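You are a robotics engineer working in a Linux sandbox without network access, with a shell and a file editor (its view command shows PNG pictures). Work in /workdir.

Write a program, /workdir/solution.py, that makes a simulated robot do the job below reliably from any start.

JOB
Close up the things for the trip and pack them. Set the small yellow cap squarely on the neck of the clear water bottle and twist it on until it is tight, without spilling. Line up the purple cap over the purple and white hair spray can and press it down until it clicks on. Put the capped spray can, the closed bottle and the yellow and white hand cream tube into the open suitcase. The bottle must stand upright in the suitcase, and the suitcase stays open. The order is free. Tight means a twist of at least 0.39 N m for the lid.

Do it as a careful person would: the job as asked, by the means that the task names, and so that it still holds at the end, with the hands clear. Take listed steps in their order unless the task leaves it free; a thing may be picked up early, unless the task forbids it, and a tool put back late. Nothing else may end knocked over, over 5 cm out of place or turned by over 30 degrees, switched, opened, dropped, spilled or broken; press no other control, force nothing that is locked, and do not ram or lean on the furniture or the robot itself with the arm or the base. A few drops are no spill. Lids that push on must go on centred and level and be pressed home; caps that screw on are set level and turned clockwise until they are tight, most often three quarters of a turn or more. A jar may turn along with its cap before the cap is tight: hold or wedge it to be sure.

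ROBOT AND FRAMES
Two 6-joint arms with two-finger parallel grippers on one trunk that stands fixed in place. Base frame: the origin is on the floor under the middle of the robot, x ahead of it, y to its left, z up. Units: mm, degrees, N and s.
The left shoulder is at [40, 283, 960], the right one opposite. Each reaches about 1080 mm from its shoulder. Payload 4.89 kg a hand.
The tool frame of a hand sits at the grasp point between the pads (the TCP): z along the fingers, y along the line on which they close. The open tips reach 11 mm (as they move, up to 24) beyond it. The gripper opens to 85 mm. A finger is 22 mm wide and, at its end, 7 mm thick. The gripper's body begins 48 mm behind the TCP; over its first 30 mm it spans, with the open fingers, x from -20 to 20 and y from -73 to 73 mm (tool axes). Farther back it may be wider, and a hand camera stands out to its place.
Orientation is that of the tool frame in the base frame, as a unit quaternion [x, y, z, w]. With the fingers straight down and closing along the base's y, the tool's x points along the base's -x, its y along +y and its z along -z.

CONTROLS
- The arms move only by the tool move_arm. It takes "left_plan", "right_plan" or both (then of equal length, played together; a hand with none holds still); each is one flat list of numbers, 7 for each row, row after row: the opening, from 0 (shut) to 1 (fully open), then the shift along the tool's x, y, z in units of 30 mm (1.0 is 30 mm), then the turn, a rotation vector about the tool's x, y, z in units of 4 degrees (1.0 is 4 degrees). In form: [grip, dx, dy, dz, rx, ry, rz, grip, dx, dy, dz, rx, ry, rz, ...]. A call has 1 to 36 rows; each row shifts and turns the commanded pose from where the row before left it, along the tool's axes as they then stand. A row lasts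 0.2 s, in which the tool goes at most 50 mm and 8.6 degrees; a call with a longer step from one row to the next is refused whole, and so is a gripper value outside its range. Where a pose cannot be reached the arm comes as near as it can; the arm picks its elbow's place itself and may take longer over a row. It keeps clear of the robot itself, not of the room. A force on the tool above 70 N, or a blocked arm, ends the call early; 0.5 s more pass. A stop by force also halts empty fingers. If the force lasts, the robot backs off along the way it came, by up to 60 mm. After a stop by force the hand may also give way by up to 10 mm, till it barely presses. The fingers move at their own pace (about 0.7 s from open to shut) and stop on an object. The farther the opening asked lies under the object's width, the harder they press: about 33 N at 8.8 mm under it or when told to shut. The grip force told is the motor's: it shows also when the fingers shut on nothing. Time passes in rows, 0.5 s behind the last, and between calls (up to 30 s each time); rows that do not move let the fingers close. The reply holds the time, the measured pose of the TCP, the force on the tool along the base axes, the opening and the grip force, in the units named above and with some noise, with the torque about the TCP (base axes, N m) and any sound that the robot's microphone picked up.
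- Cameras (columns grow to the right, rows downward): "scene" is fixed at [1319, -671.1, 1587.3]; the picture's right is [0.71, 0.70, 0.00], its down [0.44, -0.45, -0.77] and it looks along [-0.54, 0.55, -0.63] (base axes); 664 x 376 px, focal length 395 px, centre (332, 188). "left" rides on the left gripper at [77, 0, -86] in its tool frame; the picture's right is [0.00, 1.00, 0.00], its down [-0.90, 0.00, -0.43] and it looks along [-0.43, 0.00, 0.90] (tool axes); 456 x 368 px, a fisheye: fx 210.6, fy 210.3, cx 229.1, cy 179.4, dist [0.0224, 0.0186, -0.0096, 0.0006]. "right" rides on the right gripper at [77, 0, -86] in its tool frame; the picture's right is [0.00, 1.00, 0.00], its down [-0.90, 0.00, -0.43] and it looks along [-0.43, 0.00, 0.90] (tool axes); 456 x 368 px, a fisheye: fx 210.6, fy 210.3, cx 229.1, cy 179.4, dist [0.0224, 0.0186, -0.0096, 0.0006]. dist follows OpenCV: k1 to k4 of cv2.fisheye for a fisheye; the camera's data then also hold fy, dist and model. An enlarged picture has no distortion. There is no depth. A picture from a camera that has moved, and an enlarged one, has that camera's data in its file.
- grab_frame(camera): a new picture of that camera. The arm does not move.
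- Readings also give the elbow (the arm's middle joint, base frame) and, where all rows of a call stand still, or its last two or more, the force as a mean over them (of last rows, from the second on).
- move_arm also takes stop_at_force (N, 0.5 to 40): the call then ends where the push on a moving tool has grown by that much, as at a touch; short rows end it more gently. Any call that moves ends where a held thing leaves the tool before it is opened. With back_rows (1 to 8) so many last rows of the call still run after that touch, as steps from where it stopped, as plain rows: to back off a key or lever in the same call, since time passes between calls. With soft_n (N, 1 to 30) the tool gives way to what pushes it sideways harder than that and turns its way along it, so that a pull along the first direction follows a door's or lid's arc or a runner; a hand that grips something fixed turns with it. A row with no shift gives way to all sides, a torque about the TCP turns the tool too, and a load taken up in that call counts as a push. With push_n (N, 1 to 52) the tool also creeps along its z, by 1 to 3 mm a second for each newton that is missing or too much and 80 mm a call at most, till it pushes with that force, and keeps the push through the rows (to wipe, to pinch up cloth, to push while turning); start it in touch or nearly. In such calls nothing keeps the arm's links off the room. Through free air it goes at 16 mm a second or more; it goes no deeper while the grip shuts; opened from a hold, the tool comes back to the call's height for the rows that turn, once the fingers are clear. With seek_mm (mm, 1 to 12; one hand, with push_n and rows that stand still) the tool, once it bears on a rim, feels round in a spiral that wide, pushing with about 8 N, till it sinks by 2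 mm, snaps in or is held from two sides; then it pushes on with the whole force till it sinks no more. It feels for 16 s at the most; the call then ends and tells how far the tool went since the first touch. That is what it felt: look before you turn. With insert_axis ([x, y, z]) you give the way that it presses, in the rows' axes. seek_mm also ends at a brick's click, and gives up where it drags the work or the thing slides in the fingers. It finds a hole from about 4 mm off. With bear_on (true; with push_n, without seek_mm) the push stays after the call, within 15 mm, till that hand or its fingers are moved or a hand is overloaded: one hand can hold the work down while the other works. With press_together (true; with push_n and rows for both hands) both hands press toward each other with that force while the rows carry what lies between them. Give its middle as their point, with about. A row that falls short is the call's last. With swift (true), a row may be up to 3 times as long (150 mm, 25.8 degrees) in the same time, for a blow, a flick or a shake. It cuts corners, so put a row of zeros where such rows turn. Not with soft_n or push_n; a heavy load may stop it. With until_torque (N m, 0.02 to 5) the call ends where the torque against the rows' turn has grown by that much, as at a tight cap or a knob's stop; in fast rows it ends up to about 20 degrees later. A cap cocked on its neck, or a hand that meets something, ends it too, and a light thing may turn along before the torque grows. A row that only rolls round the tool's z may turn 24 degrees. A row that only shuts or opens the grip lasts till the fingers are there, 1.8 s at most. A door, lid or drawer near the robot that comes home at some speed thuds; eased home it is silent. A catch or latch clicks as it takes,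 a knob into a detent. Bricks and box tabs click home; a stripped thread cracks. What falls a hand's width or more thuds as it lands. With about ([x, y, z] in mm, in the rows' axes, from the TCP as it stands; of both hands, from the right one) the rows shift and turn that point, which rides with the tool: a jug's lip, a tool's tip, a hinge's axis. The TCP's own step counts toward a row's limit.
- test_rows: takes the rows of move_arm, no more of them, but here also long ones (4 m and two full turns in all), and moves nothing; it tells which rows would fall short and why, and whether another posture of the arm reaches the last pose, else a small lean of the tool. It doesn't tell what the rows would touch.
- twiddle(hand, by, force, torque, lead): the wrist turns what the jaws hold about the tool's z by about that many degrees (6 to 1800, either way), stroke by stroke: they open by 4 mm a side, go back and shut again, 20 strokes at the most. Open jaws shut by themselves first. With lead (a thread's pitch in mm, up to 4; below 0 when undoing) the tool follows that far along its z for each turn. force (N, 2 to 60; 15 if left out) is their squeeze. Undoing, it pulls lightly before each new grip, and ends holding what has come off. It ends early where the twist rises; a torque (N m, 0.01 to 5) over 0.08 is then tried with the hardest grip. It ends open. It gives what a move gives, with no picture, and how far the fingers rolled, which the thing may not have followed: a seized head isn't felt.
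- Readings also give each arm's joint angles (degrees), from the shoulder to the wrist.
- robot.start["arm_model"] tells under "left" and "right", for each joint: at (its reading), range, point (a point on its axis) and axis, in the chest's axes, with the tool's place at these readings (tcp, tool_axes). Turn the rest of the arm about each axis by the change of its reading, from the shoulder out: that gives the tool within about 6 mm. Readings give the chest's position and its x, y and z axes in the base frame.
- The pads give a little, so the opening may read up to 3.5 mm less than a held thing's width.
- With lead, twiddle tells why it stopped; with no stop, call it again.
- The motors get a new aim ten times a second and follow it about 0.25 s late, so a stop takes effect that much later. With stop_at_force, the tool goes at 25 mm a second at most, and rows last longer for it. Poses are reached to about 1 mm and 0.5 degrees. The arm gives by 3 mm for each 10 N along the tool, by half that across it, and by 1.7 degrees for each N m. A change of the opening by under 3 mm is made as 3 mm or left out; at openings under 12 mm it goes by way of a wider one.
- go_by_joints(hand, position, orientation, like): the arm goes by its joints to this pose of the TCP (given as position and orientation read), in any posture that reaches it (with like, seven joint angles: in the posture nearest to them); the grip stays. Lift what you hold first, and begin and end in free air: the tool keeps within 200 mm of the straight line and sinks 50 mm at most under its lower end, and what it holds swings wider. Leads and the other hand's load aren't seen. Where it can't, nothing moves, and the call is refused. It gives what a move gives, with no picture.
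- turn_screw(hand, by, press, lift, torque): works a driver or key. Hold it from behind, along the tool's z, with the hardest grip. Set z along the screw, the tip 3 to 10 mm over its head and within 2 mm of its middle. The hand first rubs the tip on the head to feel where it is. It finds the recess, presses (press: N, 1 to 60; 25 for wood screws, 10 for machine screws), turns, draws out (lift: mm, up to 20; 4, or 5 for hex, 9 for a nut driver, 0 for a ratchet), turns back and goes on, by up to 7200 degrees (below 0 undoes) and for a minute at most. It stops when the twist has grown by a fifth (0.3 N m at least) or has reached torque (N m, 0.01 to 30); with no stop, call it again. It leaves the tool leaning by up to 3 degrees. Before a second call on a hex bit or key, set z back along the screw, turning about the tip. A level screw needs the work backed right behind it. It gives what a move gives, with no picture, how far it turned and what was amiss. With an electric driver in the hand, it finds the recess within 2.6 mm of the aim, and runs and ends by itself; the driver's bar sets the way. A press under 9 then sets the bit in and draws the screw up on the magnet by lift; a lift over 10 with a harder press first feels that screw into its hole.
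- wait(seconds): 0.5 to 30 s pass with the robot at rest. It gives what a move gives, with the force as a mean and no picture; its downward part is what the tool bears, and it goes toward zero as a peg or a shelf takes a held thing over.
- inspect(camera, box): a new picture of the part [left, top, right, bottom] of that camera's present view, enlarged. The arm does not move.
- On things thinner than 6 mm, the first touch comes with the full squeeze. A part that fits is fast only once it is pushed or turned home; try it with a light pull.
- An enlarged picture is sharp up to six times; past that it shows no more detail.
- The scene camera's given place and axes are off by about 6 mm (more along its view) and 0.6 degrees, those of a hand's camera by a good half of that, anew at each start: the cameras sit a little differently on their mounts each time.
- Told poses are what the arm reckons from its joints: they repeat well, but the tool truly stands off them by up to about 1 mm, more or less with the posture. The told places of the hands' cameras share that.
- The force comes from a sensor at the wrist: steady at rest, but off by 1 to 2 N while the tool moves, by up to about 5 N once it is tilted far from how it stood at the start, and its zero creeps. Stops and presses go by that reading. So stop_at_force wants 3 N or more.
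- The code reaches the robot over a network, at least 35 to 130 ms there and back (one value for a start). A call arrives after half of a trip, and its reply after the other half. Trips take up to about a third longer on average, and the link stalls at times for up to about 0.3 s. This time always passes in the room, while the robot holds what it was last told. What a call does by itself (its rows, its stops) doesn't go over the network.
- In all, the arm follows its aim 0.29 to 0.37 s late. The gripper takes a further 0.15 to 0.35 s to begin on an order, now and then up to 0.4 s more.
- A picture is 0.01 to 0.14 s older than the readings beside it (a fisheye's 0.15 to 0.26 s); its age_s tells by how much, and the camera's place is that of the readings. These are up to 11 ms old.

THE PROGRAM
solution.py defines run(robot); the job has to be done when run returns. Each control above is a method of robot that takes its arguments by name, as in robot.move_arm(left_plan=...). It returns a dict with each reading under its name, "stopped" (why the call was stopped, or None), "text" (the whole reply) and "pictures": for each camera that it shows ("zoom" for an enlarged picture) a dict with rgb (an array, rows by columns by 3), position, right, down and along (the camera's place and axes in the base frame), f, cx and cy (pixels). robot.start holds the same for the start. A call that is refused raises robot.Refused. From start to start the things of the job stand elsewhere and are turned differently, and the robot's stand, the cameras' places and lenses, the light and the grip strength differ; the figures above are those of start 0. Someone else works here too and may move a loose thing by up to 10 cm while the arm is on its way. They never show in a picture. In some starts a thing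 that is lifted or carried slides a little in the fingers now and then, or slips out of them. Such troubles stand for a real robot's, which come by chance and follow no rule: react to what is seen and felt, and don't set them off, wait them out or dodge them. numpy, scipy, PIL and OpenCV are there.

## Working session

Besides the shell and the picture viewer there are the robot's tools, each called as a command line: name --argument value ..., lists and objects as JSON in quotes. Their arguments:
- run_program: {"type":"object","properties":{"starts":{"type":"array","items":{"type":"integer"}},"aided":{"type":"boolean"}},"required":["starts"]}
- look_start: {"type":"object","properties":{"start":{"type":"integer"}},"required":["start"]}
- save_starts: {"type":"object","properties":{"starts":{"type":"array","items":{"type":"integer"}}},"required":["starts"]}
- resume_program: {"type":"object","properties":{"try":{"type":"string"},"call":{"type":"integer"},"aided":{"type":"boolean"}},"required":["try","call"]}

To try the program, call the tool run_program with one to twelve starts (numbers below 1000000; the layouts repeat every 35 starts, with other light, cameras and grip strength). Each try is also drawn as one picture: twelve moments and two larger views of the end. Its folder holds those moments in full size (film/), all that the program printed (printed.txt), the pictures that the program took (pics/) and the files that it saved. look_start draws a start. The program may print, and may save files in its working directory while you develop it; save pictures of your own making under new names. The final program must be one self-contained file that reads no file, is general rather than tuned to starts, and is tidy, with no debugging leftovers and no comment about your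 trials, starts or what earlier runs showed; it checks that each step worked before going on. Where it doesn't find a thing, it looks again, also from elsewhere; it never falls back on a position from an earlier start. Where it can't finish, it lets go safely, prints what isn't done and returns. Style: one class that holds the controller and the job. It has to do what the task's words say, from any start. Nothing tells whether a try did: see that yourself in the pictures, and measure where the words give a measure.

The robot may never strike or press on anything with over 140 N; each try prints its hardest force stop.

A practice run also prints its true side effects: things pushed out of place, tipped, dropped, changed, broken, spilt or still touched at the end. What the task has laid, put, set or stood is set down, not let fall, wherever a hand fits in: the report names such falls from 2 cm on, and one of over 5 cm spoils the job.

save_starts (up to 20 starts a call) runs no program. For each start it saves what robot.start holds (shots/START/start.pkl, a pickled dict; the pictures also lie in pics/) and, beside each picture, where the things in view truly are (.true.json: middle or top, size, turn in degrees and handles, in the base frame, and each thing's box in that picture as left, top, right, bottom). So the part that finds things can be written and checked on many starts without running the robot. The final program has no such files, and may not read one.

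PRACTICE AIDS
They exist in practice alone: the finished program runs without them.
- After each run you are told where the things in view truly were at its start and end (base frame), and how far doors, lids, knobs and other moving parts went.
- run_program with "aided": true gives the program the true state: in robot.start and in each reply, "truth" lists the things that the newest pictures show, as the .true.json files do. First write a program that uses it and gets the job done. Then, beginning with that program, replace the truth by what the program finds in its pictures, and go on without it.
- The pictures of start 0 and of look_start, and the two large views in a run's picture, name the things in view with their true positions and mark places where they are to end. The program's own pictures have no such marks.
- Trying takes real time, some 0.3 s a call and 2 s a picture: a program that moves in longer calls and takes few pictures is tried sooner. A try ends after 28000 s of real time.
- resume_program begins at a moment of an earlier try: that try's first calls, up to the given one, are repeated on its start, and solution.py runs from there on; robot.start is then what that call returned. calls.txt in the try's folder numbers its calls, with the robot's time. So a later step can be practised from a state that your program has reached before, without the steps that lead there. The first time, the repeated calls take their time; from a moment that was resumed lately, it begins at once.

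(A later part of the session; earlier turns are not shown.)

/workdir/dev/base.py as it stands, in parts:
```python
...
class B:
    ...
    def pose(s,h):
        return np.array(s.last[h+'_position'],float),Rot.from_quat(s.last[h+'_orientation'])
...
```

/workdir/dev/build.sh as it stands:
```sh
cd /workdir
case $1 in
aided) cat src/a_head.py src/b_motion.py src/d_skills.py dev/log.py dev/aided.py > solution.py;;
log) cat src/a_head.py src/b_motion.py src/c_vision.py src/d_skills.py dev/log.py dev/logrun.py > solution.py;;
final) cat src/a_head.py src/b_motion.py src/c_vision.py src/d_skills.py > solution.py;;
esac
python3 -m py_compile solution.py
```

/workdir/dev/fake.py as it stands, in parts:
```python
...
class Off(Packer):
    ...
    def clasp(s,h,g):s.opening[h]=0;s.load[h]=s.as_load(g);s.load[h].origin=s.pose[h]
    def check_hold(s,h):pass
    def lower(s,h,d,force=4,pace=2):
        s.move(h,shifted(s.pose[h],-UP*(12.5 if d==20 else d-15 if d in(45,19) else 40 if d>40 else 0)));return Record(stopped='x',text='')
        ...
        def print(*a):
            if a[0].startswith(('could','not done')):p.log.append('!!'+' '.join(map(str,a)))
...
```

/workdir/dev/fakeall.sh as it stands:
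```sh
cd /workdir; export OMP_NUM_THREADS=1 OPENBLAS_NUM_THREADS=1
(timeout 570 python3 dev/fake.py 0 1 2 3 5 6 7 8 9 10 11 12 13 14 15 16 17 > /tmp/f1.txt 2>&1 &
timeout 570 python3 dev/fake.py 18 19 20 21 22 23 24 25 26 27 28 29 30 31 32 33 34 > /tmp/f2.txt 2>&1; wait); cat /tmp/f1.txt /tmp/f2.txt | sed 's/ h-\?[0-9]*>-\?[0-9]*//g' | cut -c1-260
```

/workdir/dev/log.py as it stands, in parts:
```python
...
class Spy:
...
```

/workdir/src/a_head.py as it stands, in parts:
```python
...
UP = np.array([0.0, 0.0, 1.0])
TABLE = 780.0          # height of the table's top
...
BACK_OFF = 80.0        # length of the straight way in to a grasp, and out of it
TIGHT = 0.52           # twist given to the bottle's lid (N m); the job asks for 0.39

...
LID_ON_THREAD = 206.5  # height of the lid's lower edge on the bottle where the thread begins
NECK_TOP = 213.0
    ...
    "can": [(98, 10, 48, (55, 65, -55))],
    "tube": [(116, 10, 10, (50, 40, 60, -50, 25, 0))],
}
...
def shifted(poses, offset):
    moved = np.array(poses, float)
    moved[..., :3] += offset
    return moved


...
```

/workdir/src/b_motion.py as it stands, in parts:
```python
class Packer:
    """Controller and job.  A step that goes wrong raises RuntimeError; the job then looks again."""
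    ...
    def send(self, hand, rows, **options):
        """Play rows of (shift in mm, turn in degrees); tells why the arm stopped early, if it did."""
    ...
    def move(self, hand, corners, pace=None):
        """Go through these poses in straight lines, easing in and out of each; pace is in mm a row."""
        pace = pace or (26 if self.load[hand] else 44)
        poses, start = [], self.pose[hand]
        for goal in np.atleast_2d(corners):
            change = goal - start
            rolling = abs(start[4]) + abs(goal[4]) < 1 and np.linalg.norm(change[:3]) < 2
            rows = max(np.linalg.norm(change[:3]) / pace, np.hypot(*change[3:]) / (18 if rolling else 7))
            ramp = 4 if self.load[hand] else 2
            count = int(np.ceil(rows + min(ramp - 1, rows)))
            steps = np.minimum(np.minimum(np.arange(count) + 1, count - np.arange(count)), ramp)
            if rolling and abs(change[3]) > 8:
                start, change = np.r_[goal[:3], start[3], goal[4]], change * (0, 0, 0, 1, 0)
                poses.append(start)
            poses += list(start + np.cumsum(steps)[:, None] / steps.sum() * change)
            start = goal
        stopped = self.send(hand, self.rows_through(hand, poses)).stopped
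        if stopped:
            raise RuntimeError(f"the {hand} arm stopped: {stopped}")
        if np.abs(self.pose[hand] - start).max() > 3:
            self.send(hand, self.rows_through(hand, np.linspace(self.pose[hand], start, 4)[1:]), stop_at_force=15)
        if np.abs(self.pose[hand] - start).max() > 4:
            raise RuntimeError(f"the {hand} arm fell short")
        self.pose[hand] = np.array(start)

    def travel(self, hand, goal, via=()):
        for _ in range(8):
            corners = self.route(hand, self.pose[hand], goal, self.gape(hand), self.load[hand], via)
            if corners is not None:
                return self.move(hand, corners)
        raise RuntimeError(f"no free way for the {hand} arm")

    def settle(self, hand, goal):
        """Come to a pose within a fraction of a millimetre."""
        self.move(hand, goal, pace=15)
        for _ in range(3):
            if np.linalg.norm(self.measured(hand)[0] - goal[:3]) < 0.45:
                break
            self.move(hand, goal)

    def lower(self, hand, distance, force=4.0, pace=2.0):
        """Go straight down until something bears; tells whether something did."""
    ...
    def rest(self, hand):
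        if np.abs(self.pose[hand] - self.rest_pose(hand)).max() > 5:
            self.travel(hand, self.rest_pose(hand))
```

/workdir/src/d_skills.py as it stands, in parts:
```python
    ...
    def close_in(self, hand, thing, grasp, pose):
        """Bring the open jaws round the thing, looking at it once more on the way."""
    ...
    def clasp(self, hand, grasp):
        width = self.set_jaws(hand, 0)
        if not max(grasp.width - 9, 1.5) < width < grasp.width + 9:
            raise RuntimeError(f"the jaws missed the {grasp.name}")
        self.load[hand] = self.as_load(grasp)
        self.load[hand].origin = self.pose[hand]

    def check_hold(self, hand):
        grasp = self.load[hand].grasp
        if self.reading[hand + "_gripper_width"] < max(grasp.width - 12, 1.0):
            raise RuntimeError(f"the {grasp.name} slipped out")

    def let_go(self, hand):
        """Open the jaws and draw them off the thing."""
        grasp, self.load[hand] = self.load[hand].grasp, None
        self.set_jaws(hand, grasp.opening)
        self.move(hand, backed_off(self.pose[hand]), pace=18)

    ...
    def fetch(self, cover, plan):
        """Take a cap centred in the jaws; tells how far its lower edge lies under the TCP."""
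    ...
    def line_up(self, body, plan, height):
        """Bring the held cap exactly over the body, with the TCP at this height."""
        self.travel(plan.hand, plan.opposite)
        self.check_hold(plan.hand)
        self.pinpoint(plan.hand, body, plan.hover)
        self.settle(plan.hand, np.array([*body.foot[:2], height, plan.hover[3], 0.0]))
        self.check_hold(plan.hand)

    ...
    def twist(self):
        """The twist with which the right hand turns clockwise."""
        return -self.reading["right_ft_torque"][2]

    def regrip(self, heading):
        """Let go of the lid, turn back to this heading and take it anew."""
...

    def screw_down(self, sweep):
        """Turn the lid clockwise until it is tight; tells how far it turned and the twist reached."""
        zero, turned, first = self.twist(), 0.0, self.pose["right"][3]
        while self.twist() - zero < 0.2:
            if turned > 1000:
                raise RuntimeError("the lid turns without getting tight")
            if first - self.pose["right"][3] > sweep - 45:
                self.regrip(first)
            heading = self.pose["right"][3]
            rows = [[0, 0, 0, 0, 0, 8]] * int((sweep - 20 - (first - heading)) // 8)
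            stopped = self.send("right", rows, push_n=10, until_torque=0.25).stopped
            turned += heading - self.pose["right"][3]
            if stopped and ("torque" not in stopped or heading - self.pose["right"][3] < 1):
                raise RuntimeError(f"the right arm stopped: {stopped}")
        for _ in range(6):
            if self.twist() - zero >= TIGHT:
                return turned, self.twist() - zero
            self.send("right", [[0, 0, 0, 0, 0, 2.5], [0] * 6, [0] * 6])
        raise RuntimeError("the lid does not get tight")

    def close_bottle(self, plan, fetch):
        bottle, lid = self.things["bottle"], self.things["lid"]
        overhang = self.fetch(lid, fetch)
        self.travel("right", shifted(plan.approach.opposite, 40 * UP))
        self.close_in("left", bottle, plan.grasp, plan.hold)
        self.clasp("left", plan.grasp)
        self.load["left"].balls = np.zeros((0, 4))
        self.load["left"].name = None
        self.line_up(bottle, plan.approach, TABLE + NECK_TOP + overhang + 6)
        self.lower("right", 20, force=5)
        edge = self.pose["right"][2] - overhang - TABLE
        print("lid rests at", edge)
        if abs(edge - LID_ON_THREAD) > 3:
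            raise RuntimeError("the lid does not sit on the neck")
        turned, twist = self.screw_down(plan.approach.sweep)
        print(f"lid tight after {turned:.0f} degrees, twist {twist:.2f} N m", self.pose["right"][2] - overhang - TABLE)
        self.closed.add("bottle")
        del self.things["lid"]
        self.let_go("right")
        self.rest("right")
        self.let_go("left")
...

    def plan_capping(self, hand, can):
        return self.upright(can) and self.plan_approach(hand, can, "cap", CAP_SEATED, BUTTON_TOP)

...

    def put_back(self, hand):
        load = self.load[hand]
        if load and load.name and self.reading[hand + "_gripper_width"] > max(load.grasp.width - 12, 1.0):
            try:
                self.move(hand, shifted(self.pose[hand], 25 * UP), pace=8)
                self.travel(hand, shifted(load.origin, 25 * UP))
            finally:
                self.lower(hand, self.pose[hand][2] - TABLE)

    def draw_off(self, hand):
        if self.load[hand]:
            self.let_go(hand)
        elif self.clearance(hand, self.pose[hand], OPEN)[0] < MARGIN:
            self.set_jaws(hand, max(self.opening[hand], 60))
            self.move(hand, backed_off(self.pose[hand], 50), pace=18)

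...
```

```bash
cd /workdir; for d in 012_start0 012_start1 012_start2 012_start6; do echo "== $d"; grep -B6 "lid rests" runs/$d/printed.txt | cut -c1-150; grep "TRUTH bottle" runs/$d/printed.txt | head -3; done
```

```text
== 012_start0
      TRUTH lid [717.0, -141.0, 1050.0] yaw 4.0 tilt 0
    #74 125.3 r n=14  p=[717.2, -140.7, 1067.0] F=[0.0, -0.1, 0.5] Tz=-0.01 w=31.7 g=32.8 q7=-159.8 
    #76 127.2 r n=6  p=[716.0, -140.4, 1023.6] F=[0.7, 0.4, 0.8] Tz=0.01 w=31.7 g=32.9 q7=-159.8 
      TRUTH lid [716.0, -140.0, 1006.0] yaw -176.0 tilt 0
    #78 129.0 r n=10 {'stop_at_force': 5} p=[716.2, -140.5, 1017.6] F=[0.2, 0.5, 0.9] Tz=0.0 w=31.7 g=32.7 q7=-159.8 ['touch']
      TRUTH lid [716.0, -140.0, 999.0] yaw -176.0 tilt 0
lid rests at 213.10000000000002
--
      TRUTH lid [715.0, -140.0, 1049.0] yaw 4.0 tilt 0
    #111 193.1 r n=14  p=[716.8, -141.1, 1067.8] F=[0.0, 0.6, -0.1] Tz=-0.01 w=31.7 g=32.8 q7=-160.2 
    #113 195.0 r n=6  p=[714.4, -142.4, 1023.1] F=[0.5, 0.4, 0.6] Tz=0.01 w=31.7 g=33.0 q7=-160.3 
      TRUTH lid [715.0, -142.0, 1005.0] yaw -175.0 tilt 1
    #115 197.5 r n=10 {'stop_at_force': 5} p=[714.6, -142.4, 1011.5] F=[0.3, 0.1, 1.3] Tz=-0.03 w=31.7 g=33.2 q7=-160.2 ['touch']
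      TRUTH lid [715.0, -142.0, 993.0] yaw -175.0 tilt 0
lid rests at 206.79999999999995
      TRUTH bottle [716.0, -142.0, 901.0] yaw 145.0 tilt 0
      TRUTH bottle [716.0, -141.0, 912.0] yaw 145.0 tilt 0
      TRUTH bottle [716.0, -151.0, 960.0] yaw 170.0 tilt 7
== 012_start1
      TRUTH lid [671.0, -195.0, 1049.0] yaw -37.0 tilt 0
    #109 192.8 r n=14  p=[671.6, -195.3, 1067.4] F=[-0.3, -0.6, 0.3] Tz=-0.01 w=31.2 g=33.8 q7=-160.0 
    #111 194.9 r n=6  p=[669.6, -194.1, 1023.9] F=[-0.7, 0.0, 0.2] Tz=0.0 w=31.2 g=33.4 q7=-160.0 
      TRUTH lid [669.0, -194.0, 1006.0] yaw 143.0 tilt 1
    #113 196.8 r n=10 {'stop_at_force': 5} p=[669.7, -194.2, 1018.2] F=[-0.4, -0.1, 1.1] Tz=-0.01 w=31.2 g=34.1 q7=-160.0 ['touch']
      TRUTH lid [669.0, -194.0, 1000.0] yaw 143.0 tilt 1
lid rests at 213.30000000000007
--
      TRUTH lid [669.0, -195.0, 1049.0] yaw -37.0 tilt 0
    #147 266.6 r n=14  p=[669.8, -195.1, 1067.9] F=[0.2, -0.1, 1.0] Tz=-0.01 w=31.2 g=33.8 q7=-159.9 
    #149 268.6 r n=6  p=[669.5, -196.2, 1023.2] F=[-0.2, 0.2, 1.0] Tz=0.0 w=31.2 g=33.7 q7=-160.0 
      TRUTH lid [670.0, -196.0, 1005.0] yaw 143.0 tilt 0
    #151 270.6 r n=10 {'stop_at_force': 5} p=[669.6, -196.3, 1017.6] F=[-0.5, 0.5, 1.2] Tz=0.0 w=31.2 g=33.9 q7=-160.0 ['touch']
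      TRUTH lid [671.0, -196.0, 1000.0] yaw 143.0 tilt 0
lid rests at 212.89999999999998
--
      TRUTH lid [669.0, -196.0, 1049.0] yaw -38.0 tilt 0
    #184 338.0 r n=14  p=[669.0, -195.2, 1068.3] F=[-0.9, 0.1, 0.6] Tz=0.0 w=31.2 g=34.0 q7=-159.8 
    #186 340.1 r n=6  p=[667.8, -196.5, 1023.2] F=[-0.5, 0.4, 1.1] Tz=0.0 w=31.2 g=33.4 q7=-160.5 
      TRUTH lid [668.0, -196.0, 1006.0] yaw 143.0 tilt 1
    #188 342.4 r n=10 {'stop_at_force': 5} p=[667.8, -196.4, 1010.8] F=[-0.7, 0.2, 1.6] Tz=0.0 w=31.2 g=34.1 q7=-160.4 ['touch']
      TRUTH lid [668.0, -196.0, 993.0] yaw 143.0 tilt 0
lid rests at 206.39999999999998
      TRUTH bottle [668.0, -196.0, 900.0] yaw 84.0 tilt 0
      TRUTH bottle [668.0, -196.0, 909.0] yaw 82.0 tilt 1
      TRUTH bottle [676.0, -208.0, 988.0] yaw 112.0 tilt 9
== 012_start2
      TRUTH lid [773.0, -223.0, 1049.0] yaw -88.0 tilt 1
    #111 186.6 r n=14  p=[772.9, -223.8, 1067.2] F=[0.5, 0.2, 0.3] Tz=0.0 w=31.3 g=33.6 q7=-159.9 
    #113 188.5 r n=6  p=[771.5, -222.6, 1023.7] F=[0.7, 0.6, 0.2] Tz=0.0 w=31.3 g=33.7 q7=-159.9 
      TRUTH lid [769.0, -222.0, 1005.0] yaw 92.0 tilt 1
    #115 190.3 r n=10 {'stop_at_force': 5} p=[771.4, -222.9, 1018.4] F=[0.1, 0.1, 0.7] Tz=0.0 w=31.3 g=33.6 q7=-159.9 ['touch']
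      TRUTH lid [769.0, -222.0, 1000.0] yaw 92.0 tilt 1
lid rests at 213.29999999999995
--
    #148 253.2 r n=14  p=[771.9, -223.2, 1067.6] F=[1.0, 0.3, 0.3] Tz=0.01 w=31.3 g=33.6 q7=-160.0 
      TRUTH lid [770.0, -223.0, 1049.0] yaw 92.0 tilt 0
    #150 255.1 r n=6  p=[771.9, -223.5, 1023.1] F=[1.0, -0.1, -0.3] Tz=0.01 w=31.3 g=33.9 q7=-160.0 
      TRUTH lid [770.0, -223.0, 1005.0] yaw 92.0 tilt 0
    #152 256.9 r n=10 {'stop_at_force': 5} p=[771.8, -223.6, 1017.8] F=[0.3, 0.1, 1.3] Tz=0.0 w=31.3 g=33.1 q7=-160.0 ['touch']
      TRUTH lid [770.0, -223.0, 1000.0] yaw 92.0 tilt 0
lid rests at 213.29999999999995
--
      TRUTH lid [771.0, -224.0, 1050.0] yaw -87.0 tilt 0
    #185 320.8 r n=14  p=[771.8, -223.8, 1067.3] F=[0.3, 1.1, -0.1] Tz=0.01 w=31.3 g=33.2 q7=-159.5 
    #187 322.7 r n=6  p=[772.0, -224.3, 1023.4] F=[0.9, 0.8, 0.6] Tz=0.02 w=31.3 g=34.2 q7=-160.2 
      TRUTH lid [772.0, -224.0, 1005.0] yaw 93.0 tilt 0
    #189 325.2 r n=10 {'stop_at_force': 5} p=[771.9, -224.2, 1010.8] F=[0.8, 0.5, 0.4] Tz=0.0 w=31.3 g=33.7 q7=-160.1 ['touch']
      TRUTH lid [772.0, -224.0, 993.0] yaw 93.0 tilt 0
lid rests at 206.39999999999998
      TRUTH bottle [772.0, -224.0, 901.0] yaw -52.0 tilt 0
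      TRUTH bottle [772.0, -223.0, 910.0] yaw -52.0 tilt 1
      TRUTH bottle [773.0, -221.0, 924.0] yaw -42.0 tilt 4
== 012_start6
      TRUTH lid [766.0, -206.0, 1049.0] yaw 70.0 tilt 0
    #109 182.3 r n=14  p=[766.1, -205.9, 1067.3] F=[-0.8, -0.4, -0.2] Tz=0.0 w=31.3 g=42.0 q7=-159.8 
    #111 184.2 r n=6  p=[765.6, -205.6, 1023.5] F=[0.0, -0.1, -0.1] Tz=0.01 w=31.3 g=42.3 q7=-159.9 
      TRUTH lid [765.0, -205.0, 1005.0] yaw -110.0 tilt 1
    #113 186.1 r n=10 {'stop_at_force': 5} p=[765.5, -205.7, 1017.9] F=[-0.3, -0.8, 0.2] Tz=-0.01 w=31.3 g=41.6 q7=-159.9 ['touch']
      TRUTH lid [765.0, -205.0, 1000.0] yaw -110.0 tilt 1
lid rests at 212.89999999999998
--
      TRUTH lid [766.0, -205.0, 1050.0] yaw 70.0 tilt 0
    #147 255.5 r n=14  p=[766.2, -205.9, 1067.6] F=[-0.8, 0.3, -0.5] Tz=0.0 w=31.3 g=42.1 q7=-160.2 
    #149 257.4 r n=6  p=[766.0, -206.5, 1022.9] F=[-0.6, -0.5, -0.5] Tz=0.0 w=31.3 g=42.9 q7=-160.0 
      TRUTH lid [766.0, -206.0, 1005.0] yaw -109.0 tilt 0
    #151 259.8 r n=10 {'stop_at_force': 5} p=[766.0, -206.5, 1011.1] F=[0.4, -0.4, 1.2] Tz=0.0 w=31.3 g=42.7 q7=-160.0 ['touch']
      TRUTH lid [766.0, -206.0, 993.0] yaw -109.0 tilt 0
lid rests at 206.60000000000002
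      TRUTH bottle [765.0, -206.0, 891.0] yaw -79.0 tilt 1
      TRUTH bottle [765.0, -206.0, 887.0] yaw -79.0 tilt 0
      TRUTH bottle [766.0, -205.0, 901.0] yaw -81.0 tilt 0
```

```bash
cd /workdir; grep -n "next\|could\|heard\|TRUTH" runs/012_start2/printed.txt | cut -c1-130 | sed 's/p=\[.*q7=[-0-9.]*//' | head -70
```

```text
3:next: pack the tube
9:      TRUTH tube [665.0, 379.0, 880.0] yaw -76.0 tilt 1
11:      TRUTH tube [1052.0, -219.0, 911.0] yaw -143.0 tilt 1
13:      TRUTH tube [1077.0, -238.0, 889.0] yaw -149.0 tilt 0
16:      TRUTH tube [1077.0, -239.0, 856.0] yaw -149.0 tilt 0
20:next: press the cap on the can
28:      TRUTH cap [710.0, 29.0, 846.0] yaw 0.0 tilt 0
30:      TRUTH cap [638.0, -25.0, 1008.0] yaw -31.0 tilt 0
33:      TRUTH cap [637.0, -27.0, 964.0] yaw 149.0 tilt 0
35:      TRUTH cap [637.0, -27.0, 925.0] yaw 149.0 tilt 0
43:    #50 83.8 l n=6 {'push_n': 32}  ['heard: snap']
47:next: pack the can
53:      TRUTH can [639.0, -27.0, 887.0] yaw -59.0 tilt 1
54:      TRUTH cap [638.0, -27.0, 954.0] yaw 149.0 tilt 1
56:      TRUTH can [968.0, -277.0, 892.0] yaw -71.0 tilt 0
57:      TRUTH cap [968.0, -276.0, 959.0] yaw 138.0 tilt 0
59:      TRUTH can [969.0, -277.0, 863.0] yaw -71.0 tilt 0
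60:      TRUTH cap [969.0, -276.0, 930.0] yaw 137.0 tilt 0
64:next: move the lid to a better place
70:      TRUTH lid [690.0, -230.0, 817.0] yaw 0.0 tilt 0
72:      TRUTH lid [660.0, -226.0, 817.0] yaw -24.0 tilt 0
74:      TRUTH lid [661.0, -226.0, 787.0] yaw -24.0 tilt 0
78:next: screw the lid on the bottle
86:      TRUTH lid [662.0, -225.0, 830.0] yaw -25.0 tilt 1
88:      TRUTH lid [774.0, -224.0, 1088.0] yaw -88.0 tilt 0
94:      TRUTH lid [773.0, -223.0, 1049.0] yaw -88.0 tilt 1
97:      TRUTH lid [769.0, -222.0, 1005.0] yaw 92.0 tilt 1
99:      TRUTH lid [769.0, -222.0, 1000.0] yaw 92.0 tilt 1
101:could not screw the lid on the bottle: the lid does not sit on the neck
103:      TRUTH lid [769.0, -222.0, 1025.0] yaw 92.0 tilt 1
105:      TRUTH lid [662.0, -225.0, 811.0] yaw -24.0 tilt 0
107:      TRUTH lid [662.0, -225.0, 794.0] yaw -24.0 tilt 1
109:      TRUTH lid [662.0, -227.0, 786.0] yaw -24.0 tilt 0
115:next: screw the lid on the bottle
123:      TRUTH lid [662.0, -226.0, 831.0] yaw -24.0 tilt 1
125:      TRUTH lid [773.0, -221.0, 1090.0] yaw -87.0 tilt 1
131:      TRUTH lid [773.0, -224.0, 1049.0] yaw -88.0 tilt 1
133:      TRUTH lid [770.0, -223.0, 1049.0] yaw 92.0 tilt 0
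135:      TRUTH lid [770.0, -223.0, 1005.0] yaw 92.0 tilt 0
137:      TRUTH lid [770.0, -223.0, 1000.0] yaw 92.0 tilt 0
139:could not screw the lid on the bottle: the lid does not sit on the neck
141:      TRUTH lid [770.0, -223.0, 1024.0] yaw 92.0 tilt 1
143:      TRUTH lid [661.0, -226.0, 811.0] yaw -25.0 tilt 0
145:      TRUTH lid [662.0, -226.0, 794.0] yaw -24.0 tilt 0
147:      TRUTH lid [662.0, -225.0, 786.0] yaw -24.0 tilt 0
153:next: screw the lid on the bottle
161:      TRUTH lid [661.0, -226.0, 831.0] yaw -24.0 tilt 0
163:      TRUTH lid [771.0, -223.0, 1090.0] yaw -87.0 tilt 1
169:      TRUTH lid [771.0, -224.0, 1050.0] yaw -87.0 tilt 0
172:      TRUTH lid [772.0, -224.0, 1005.0] yaw 93.0 tilt 0
174:      TRUTH lid [772.0, -224.0, 993.0] yaw 93.0 tilt 0
177:      TRUTH lid [772.0, -224.0, 990.0] yaw -161.0 tilt 0
184:could not screw the lid on the bottle: the lid does not get tight
186:      TRUTH bottle [772.0, -224.0, 901.0] yaw -52.0 tilt 0
187:      TRUTH lid [772.0, -224.0, 1004.0] yaw -174.0 tilt 0
189:      TRUTH bottle [772.0, -223.0, 910.0] yaw -52.0 tilt 1
190:      TRUTH lid [773.0, -224.0, 1014.0] yaw -174.0 tilt 1
192:      TRUTH bottle [773.0, -221.0, 924.0] yaw -42.0 tilt 4
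193:      TRUTH lid [774.0, -229.0, 1027.0] yaw -164.0 tilt 4
204:      TRUTH bottle [771.0, -208.0, 887.0] yaw -40.0 tilt 0
205:      TRUTH lid [771.0, -208.0, 990.0] yaw -161.0 tilt 0
208:could not plan the next step: found no way to go on
209:could not plan the next step: found no way to go on
210:could not plan the next step: found no way to go on
211:could not plan the next step: found no way to go on
212:could not plan the next step: found no way to go on
213:could not plan the next step: found no way to go on
214:could not plan the next step: found no way to go on
215:could not plan the next step: found no way to go on
```

```bash
cd /workdir
sed -n 20,36p runs/012_start3/calls.txt | cut -c1-150; grep -B8 "lid rests" runs/012_start3/printed.txt | cut -c1-140
cat > dev/e6.py <<'EOF'
def run(robot):
    import pickle
    robot.start.setdefault('arm_model',pickle.load(open('/workdir/shots/3/start.pkl','rb'))['arm_model']) if 'arm_model' not in robot.start else 0
    p=Packer(Spy(robot));p.opening={'left':0,'right':0}
    home=p.pose['right'].copy();home[4]=0
    for off in [(1.6,0),(0,2.5),(-3.5,0),(3,-3),(0,0),(-4,4.5)]:
        print('OFFSET',off)
        p.settle('right',shifted(home,(*off,0)));p.lower('right',20,force=5)
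        r=p.send('right',[[0]*6]*2,push_n=10,seek_mm=5)
        print('  ->',p.pose['right'][:3]-home[:3],'left',p.reading['left_position'],p.reading['left_contact_force'])
        print([l for l in r.text.split('\n') if not l.startswith(('left','right','time','chest'))])
        robot.grab_frame(camera='left')
        p.move('right',shifted(p.pose['right'],(0,0,home[2]-p.pose['right'][2])),pace=8)
EOF
cat src/a_head.py src/b_motion.py src/d_skills.py dev/log.py dev/e6.py > solution.py
```

```text
20 32.2 s grab_frame
21 34.5 s move_arm
22 36.7 s move_arm
23 38.2 s move_arm
24 38.3 s grab_frame
25 38.4 s grab_frame
26 41.9 s move_arm
27 42.0 s grab_frame
28 43.9 s move_arm
29 44.0 s grab_frame
30 46.5 s move_arm
31 53.8 s move_arm
32 55.2 s move_arm
33 56.5 s move_arm
34 57.8 s move_arm
35 59.1 s move_arm
36 60.5 s move_arm
    #22 36.7 l n=1  p=[701.0, -98.2, 873.6] F=[-1.9, 1.2, 0.0] Tz=0.19 w=59.8 g=31.1 q7=-40.6 
    #23 38.2 r n=4  p=[702.0, -103.7, 1067.6] F=[0.2, 0.6, 0.8] Tz=0.0 w=31.5 g=32.0 q7=19.9 
      TRUTH lid [701.0, -104.0, 1050.0] yaw 8.0 tilt 1
    #26 41.9 r n=14  p=[700.9, -103.8, 1067.6] F=[0.7, 0.1, 0.3] Tz=-0.01 w=31.5 g=32.2 q7=-160.0 
    #28 43.9 r n=6  p=[701.6, -104.1, 1023.1] F=[0.5, 0.3, 1.6] Tz=0.01 w=31.5 g=32.0 q7=-160.1 
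      TRUTH lid [702.0, -104.0, 1005.0] yaw -172.0 tilt 0
    #30 46.5 r n=10 {'stop_at_force': 5} p=[701.4, -104.1, 1010.5] F=[0.7, 0.9, 0.9] Tz=0.01 w=31.5 g=31.7 q7=-160.1 ['touch']
      TRUTH lid [702.0, -104.0, 993.0] yaw -172.0 tilt 0
lid rests at 206.39999999999998
```

resume_program --try "012_start3" --call 28 --aided true

```text
start 3: the program ran to its end; ended at 120 s after 30 calls; force stops 0; side effects: water bottle is still touched; water bottle/cap is still touched; picture: runs/013_start3/film.png
truly, at the start (base frame, mm): water bottle middle [701.0, -104.0, 886.0], turned -124.0 degrees; hair spray can middle [908.0, 111.0, 857.0], turned 51.0 degrees; weekend case top [1100.0, -250.0, 786.0], turned 0.0 degrees; hand cream tube middle [744.0, 479.0, 850.0], turned -165.0 degrees
truly, at the end (base frame, mm): water bottle middle [703.0, -103.0, 887.0], turned -129.0 degrees; hair spray can middle [908.0, 111.0, 857.0], turned 51.0 degrees; hand cream tube middle [744.0, 479.0, 850.0], turned -165.0 degrees; lid middle [702.0, -103.0, 1005.0], turned -172.0 degrees; lid middle [760.0, -20.0, 801.0], turned 0.0 degrees; left hasp middle [894.0, -90.0, 873.0], turned to 100.0 degrees (shut 0.0, open 100.0); hair spray button middle [908.0, 111.0, 931.0], slid to -0.0 (shut 0.0, open 3.0); right hasp middle [894.0, -410.0, 873.0], turned to 100.0 degrees (shut 0.0, open 100.0); weekend case middle [1076.0, -250.0, 842.0], turned 0.0 degrees; wash bag middle [800.0, -530.0, 822.0]
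truly, parts that move: right hasp turns from 0 (shut) to 100 (open) degrees: 100 at the start, 100 to 100 on the way, 100 at the end; left hasp turns from 0 (shut) to 100 (open) degrees: 100 at the start, 100 to 100 on the way, 100 at the end; right table drawer slides from 0 (shut) to 340 (open) mm: -0 at the start, -0 to -0 on the way, -0 at the end; hair spray button slides from 0 (shut) to 3 (open) mm: -0 at the start, -0 to -0 on the way, -0 at the end
 tool went since the first touch: [-3.0, 3.8, -6.4]', 'stopped in row 2 (right hand): it sank and bears again, or is held from two sides; the commanded pose is now the measured one']
    #16 91.9 r n=3  p=[702.2, -102.0, 1022.5] F=[1.2, 0.0, -0.1] Tz=-0.01 w=31.5 g=31.9 q7=-159.7 
      TRUTH lid [703.0, -102.0, 1005.0] yaw -173.0 tilt 0
OFFSET (0, 0)
    #17 92.8 r n=1  p=[702.0, -104.5, 1022.5] F=[0.6, 0.3, 0.0] Tz=0.01 w=31.5 g=31.4 q7=-159.9 
    #18 94.6 r n=10 {'stop_at_force': 5} p=[702.1, -104.3, 1017.3] F=[0.9, -0.3, 1.4] Tz=0.02 w=31.5 g=31.9 q7=-159.8 ['touch']
      TRUTH lid [703.0, -104.0, 1000.0] yaw -173.0 tilt 0
    #19 99.6 r n=2 {'push_n': 10, 'seek_mm': 5} p=[702.2, -101.6, 1010.9] F=[0.0, 0.5, 1.8] Tz=-0.01 w=31.5 g=31.5 q7=-159.6 ['the right tool went since the first touch: [-0.1, 2.3, -6.4]', 'stopped in row 2 (right hand): it sank and bears again, or is held from two sides']
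      TRUTH lid [703.0, -102.0, 993.0] yaw -172.0 tilt 1
  -> [  0.5   2.5 -11.9] left [701.6, -97.6, 871.7] [-0.6, 0.7, -0.1]
['the right tool went since the first touch: [-0.1, 2.3, -6.4]', 'stopped in row 2 (right hand): it sank and bears again, or is held from two sides; the commanded pose is now the measured one']
    #20 101.0 r n=3  p=[702.4, -101.8, 1023.0] F=[0.4, 0.1, 0.1] Tz=-0.01 w=31.5 g=31.6 q7=-159.6 
      TRUTH lid [703.0, -102.0, 1005.0] yaw -172.0 tilt 1
OFFSET (-4, 4.5)
    #21 101.9 r n=1  p=[698.1, -100.0, 1022.7] F=[1.1, 0.3, 1.0] Tz=0.0 w=31.5 g=31.3 q7=-159.5 
      TRUTH lid [699.0, -100.0, 1005.0] yaw -172.0 tilt 0
    #22 103.7 r n=10 {'stop_at_force': 5} p=[697.9, -99.7, 1017.4] F=[0.8, 0.4, 2.3] Tz=0.0 w=31.5 g=32.3 q7=-159.5 ['touch']
      TRUTH lid [699.0, -100.0, 1000.0] yaw -172.0 tilt 0
    #23 118.2 r n=2 {'push_n': 10, 'seek_mm': 5} p=[701.0, -103.4, 1010.8] F=[1.1, -0.4, 2.1] Tz=0.01 w=31.5 g=32.0 q7=-159.9 ['the right tool went since the first touch: [3.0, -3.3, -6.6]', 'stopped in row 2 (right hand): it sank and bears again, or is held from two sides']
      TRUTH lid [702.0, -103.0, 993.0] yaw -172.0 tilt 0
  -> [ -0.7   0.7 -12. ] left [701.6, -98.0, 871.2] [-1.5, 0.0, -0.4]
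['the right tool went since the first touch: [3.0, -3.3, -6.6]', 'stopped in row 2 (right hand): it sank and bears again, or is held from two sides; the commanded pose is now the measured one']
    #24 119.6 r n=3  p=[700.8, -103.0, 1022.8] F=[1.2, 0.1, 0.7] Tz=-0.01 w=31.5 g=31.8 q7=-159.8 
      TRUTH lid [702.0, -103.0, 1005.0] yaw -172.0 tilt 1
```

```bash
cd /workdir; grep -A0 "OFFSET\|seek_mm\|->" runs/013_start3/printed.txt | grep -v "^--" | cut -c1-260
```

```text
OFFSET (1.6, 0)
    #3 52.9 r n=2 {'push_n': 10, 'seek_mm': 5} p=[701.1, -104.5, 1010.7] F=[1.1, 0.3, 1.9] Tz=0.01 w=31.5 g=31.1 q7=-160.3 ['the right tool went since the first touch: [-1.8, -0.5, -6.5]', 'stopped in row 2 (right hand): it sank and bears again, or is held fro
  -> [ -0.6  -0.4 -12.1] left [701.0, -98.6, 873.6] [-1.2, 0.4, 0.4]
OFFSET (0, 2.5)
    #7 63.1 r n=2 {'push_n': 10, 'seek_mm': 5} p=[700.5, -103.6, 1010.7] F=[0.6, -0.1, 2.1] Tz=0.02 w=31.5 g=31.6 q7=-160.2 ['the right tool went since the first touch: [-0.7, -2.4, -6.4]', 'stopped in row 2 (right hand): it sank and bears again, or is held fr
  -> [ -1.2   0.5 -12.1] left [701.3, -98.7, 872.7] [-1.3, 0.9, 0.5]
OFFSET (-3.5, 0)
    #11 75.7 r n=2 {'push_n': 10, 'seek_mm': 5} p=[701.3, -106.2, 1011.1] F=[1.1, -0.1, 1.3] Tz=0.0 w=31.5 g=32.0 q7=-160.1 ['the right tool went since the first touch: [3.1, -2.2, -6.2]', 'stopped in row 2 (right hand): it sank and bears again, or is held fro
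  -> [ -0.4  -2.1 -11.7] left [701.3, -99.1, 872.7] [-1.6, -1.0, 0.4]
OFFSET (3, -3)
    #15 90.5 r n=2 {'push_n': 10, 'seek_mm': 5} p=[701.8, -102.5, 1011.2] F=[0.2, -0.3, 2.1] Tz=0.02 w=31.5 g=32.1 q7=-159.6 ['the right tool went since the first touch: [-3.0, 3.8, -6.4]', 'stopped in row 2 (right hand): it sank and bears again, or is held fr
  -> [  0.1   1.6 -11.6] left [701.4, -98.4, 872.3] [-0.3, 0.7, 0.3]
OFFSET (0, 0)
    #19 99.6 r n=2 {'push_n': 10, 'seek_mm': 5} p=[702.2, -101.6, 1010.9] F=[0.0, 0.5, 1.8] Tz=-0.01 w=31.5 g=31.5 q7=-159.6 ['the right tool went since the first touch: [-0.1, 2.3, -6.4]', 'stopped in row 2 (right hand): it sank and bears again, or is held fr
  -> [  0.5   2.5 -11.9] left [701.6, -97.6, 871.7] [-0.6, 0.7, -0.1]
OFFSET (-4, 4.5)
    #23 118.2 r n=2 {'push_n': 10, 'seek_mm': 5} p=[701.0, -103.4, 1010.8] F=[1.1, -0.4, 2.1] Tz=0.01 w=31.5 g=32.0 q7=-159.9 ['the right tool went since the first touch: [3.0, -3.3, -6.6]', 'stopped in row 2 (right hand): it sank and bears again, or is held f
  -> [ -0.7   0.7 -12. ] left [701.6, -98.0, 871.2] [-1.5, 0.0, -0.4]
```

```bash
cd /workdir
python3 - <<'EOF'
s=open('src/d_skills.py').read()
s=s.replace('''        return -self.reading["right_ft_torque"][2]''','''        return self.reading["right_ft_torque"][2]''')
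a=s.index("    def screw_down(self");b=s.index("    def plan_capping")
s=s[:a]+'''    def screw_down(self, sweep):
        """Turn the lid clockwise until it is tight; tells how far it turned and the twist reached."""
        zero, turned, first, stopped = self.twist(), 0.0, self.pose["right"][3], None
        while not stopped:
            if turned > 1000:
                raise RuntimeError("the lid turns without getting tight")
            if turned:
                self.regrip(first)
            rows = [[0, 0, 0, 0, 0, 8]] * int(min(sweep - 32, 288) // 8)
            stopped = self.send("right", rows, push_n=10, until_torque=0.25).stopped
            turned += first - self.pose["right"][3]
        if "torque" not in stopped:
            raise RuntimeError(f"the right arm stopped: {stopped}")
        twists = [0.0]
        while max(twists) < TIGHT + 0.1 and len(twists) < 9:
            self.send("right", [[0, 0, 0, 0, 0, 2.5], [0] * 6, [0] * 6])
            twists.append(self.twist() - zero)
        if max(twists) < TIGHT:
            raise RuntimeError("the lid does not get tight")
        return turned, max(twists)

    def seat_lid(self, overhang):
        """Lower the lid on the neck, and feel for the thread if it lands on the rim."""
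        def above_thread():
            return self.pose["right"][2] - overhang - TABLE - LID_ON_THREAD

        self.lower("right", 20, force=5)
        print("lid rests at", above_thread())
        for _ in range(2):
            if above_thread() > 2.5:
                self.send("right", [[0] * 6] * 2, push_n=10, seek_mm=5)
        if abs(above_thread()) > 2.5:
            raise RuntimeError("the lid does not sit on the neck")

    def close_bottle(self, plan, fetch):
        bottle, lid = self.things["bottle"], self.things["lid"]
        overhang = self.fetch(lid, fetch)
        self.travel("right", shifted(plan.approach.opposite, 40 * UP))
        self.close_in("left", bottle, plan.grasp, plan.hold)
        self.clasp("left", plan.grasp)
        self.load["left"] = Record(name=None, grasp=plan.grasp, balls=np.zeros((0, 4)), origin=None)
        self.line_up(bottle, plan.approach, TABLE + NECK_TOP + overhang + 6)
        self.seat_lid(overhang)
        self.load["right"].origin = None
        turned, twist = self.screw_down(plan.approach.sweep)
        print(f"lid tight after {turned:.0f} degrees, twist {twist:.2f} N m", self.pose["right"][2] - overhang - TABLE)
        self.closed.add("bottle")
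        del self.things["lid"]
        self.let_go("right")
        self.rest("right")
        self.let_go("left")
        self.rest("left")

'''+s[b:]
a=s.index("    def put_back(self");b=s.index("    def draw_off")
s=s[:a]+'''    def put_back(self, hand):
        load = self.load[hand]
        if load and load.origin is not None and self.holds(hand):
            try:
                self.move(hand, shifted(self.pose[hand], 25 * UP), pace=8)
                self.travel(hand, shifted(load.origin, 25 * UP))
            finally:
                if self.holds(hand):
                    self.lower(hand, self.pose[hand][2] - TABLE)

'''+s[b:]
s=s.replace('''    def check_hold(self, hand):
        grasp = self.load[hand].grasp
        if self.reading[hand + "_gripper_width"] < max(grasp.width - 12, 1.0):
            raise RuntimeError(f"the {grasp.name} slipped out")
''','''    def holds(self, hand):
        return self.reading[hand + "_gripper_width"] > max(self.load[hand].grasp.width - 14, 1.0)

    def check_hold(self, hand):
        if not self.holds(hand):
            raise RuntimeError(f"the {self.load[hand].grasp.name} slipped out")
''')
open('src/d_skills.py','w').write(s)
s=open('src/a_head.py').read()
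s=s.replace("TIGHT = 0.52           # twist given to the bottle's lid (N m); the job asks for 0.39","TIGHT = 0.44           # least twist that is taken for tight (N m); the job asks for 0.39")
s=s.replace('"tube": [(116, 10, 10,','"tube": [(116, 10, 16,')
open('src/a_head.py','w').write(s)
s=open('src/b_motion.py').read()
s=s.replace('''        if np.abs(self.pose[hand] - start).max() > 3:
''','''        if np.abs(self.pose[hand] - start).max() > 3.5:
''')
open('src/b_motion.py','w').write(s)
s=open('dev/fake.py').read()
s=s.replace("    def check_hold(s,h):pass","    def check_hold(s,h):pass\n    def holds(s,h):return True")
open('dev/fake.py','w').write(s)
EOF
bash dev/build.sh aided
```

```text
(no output)
```

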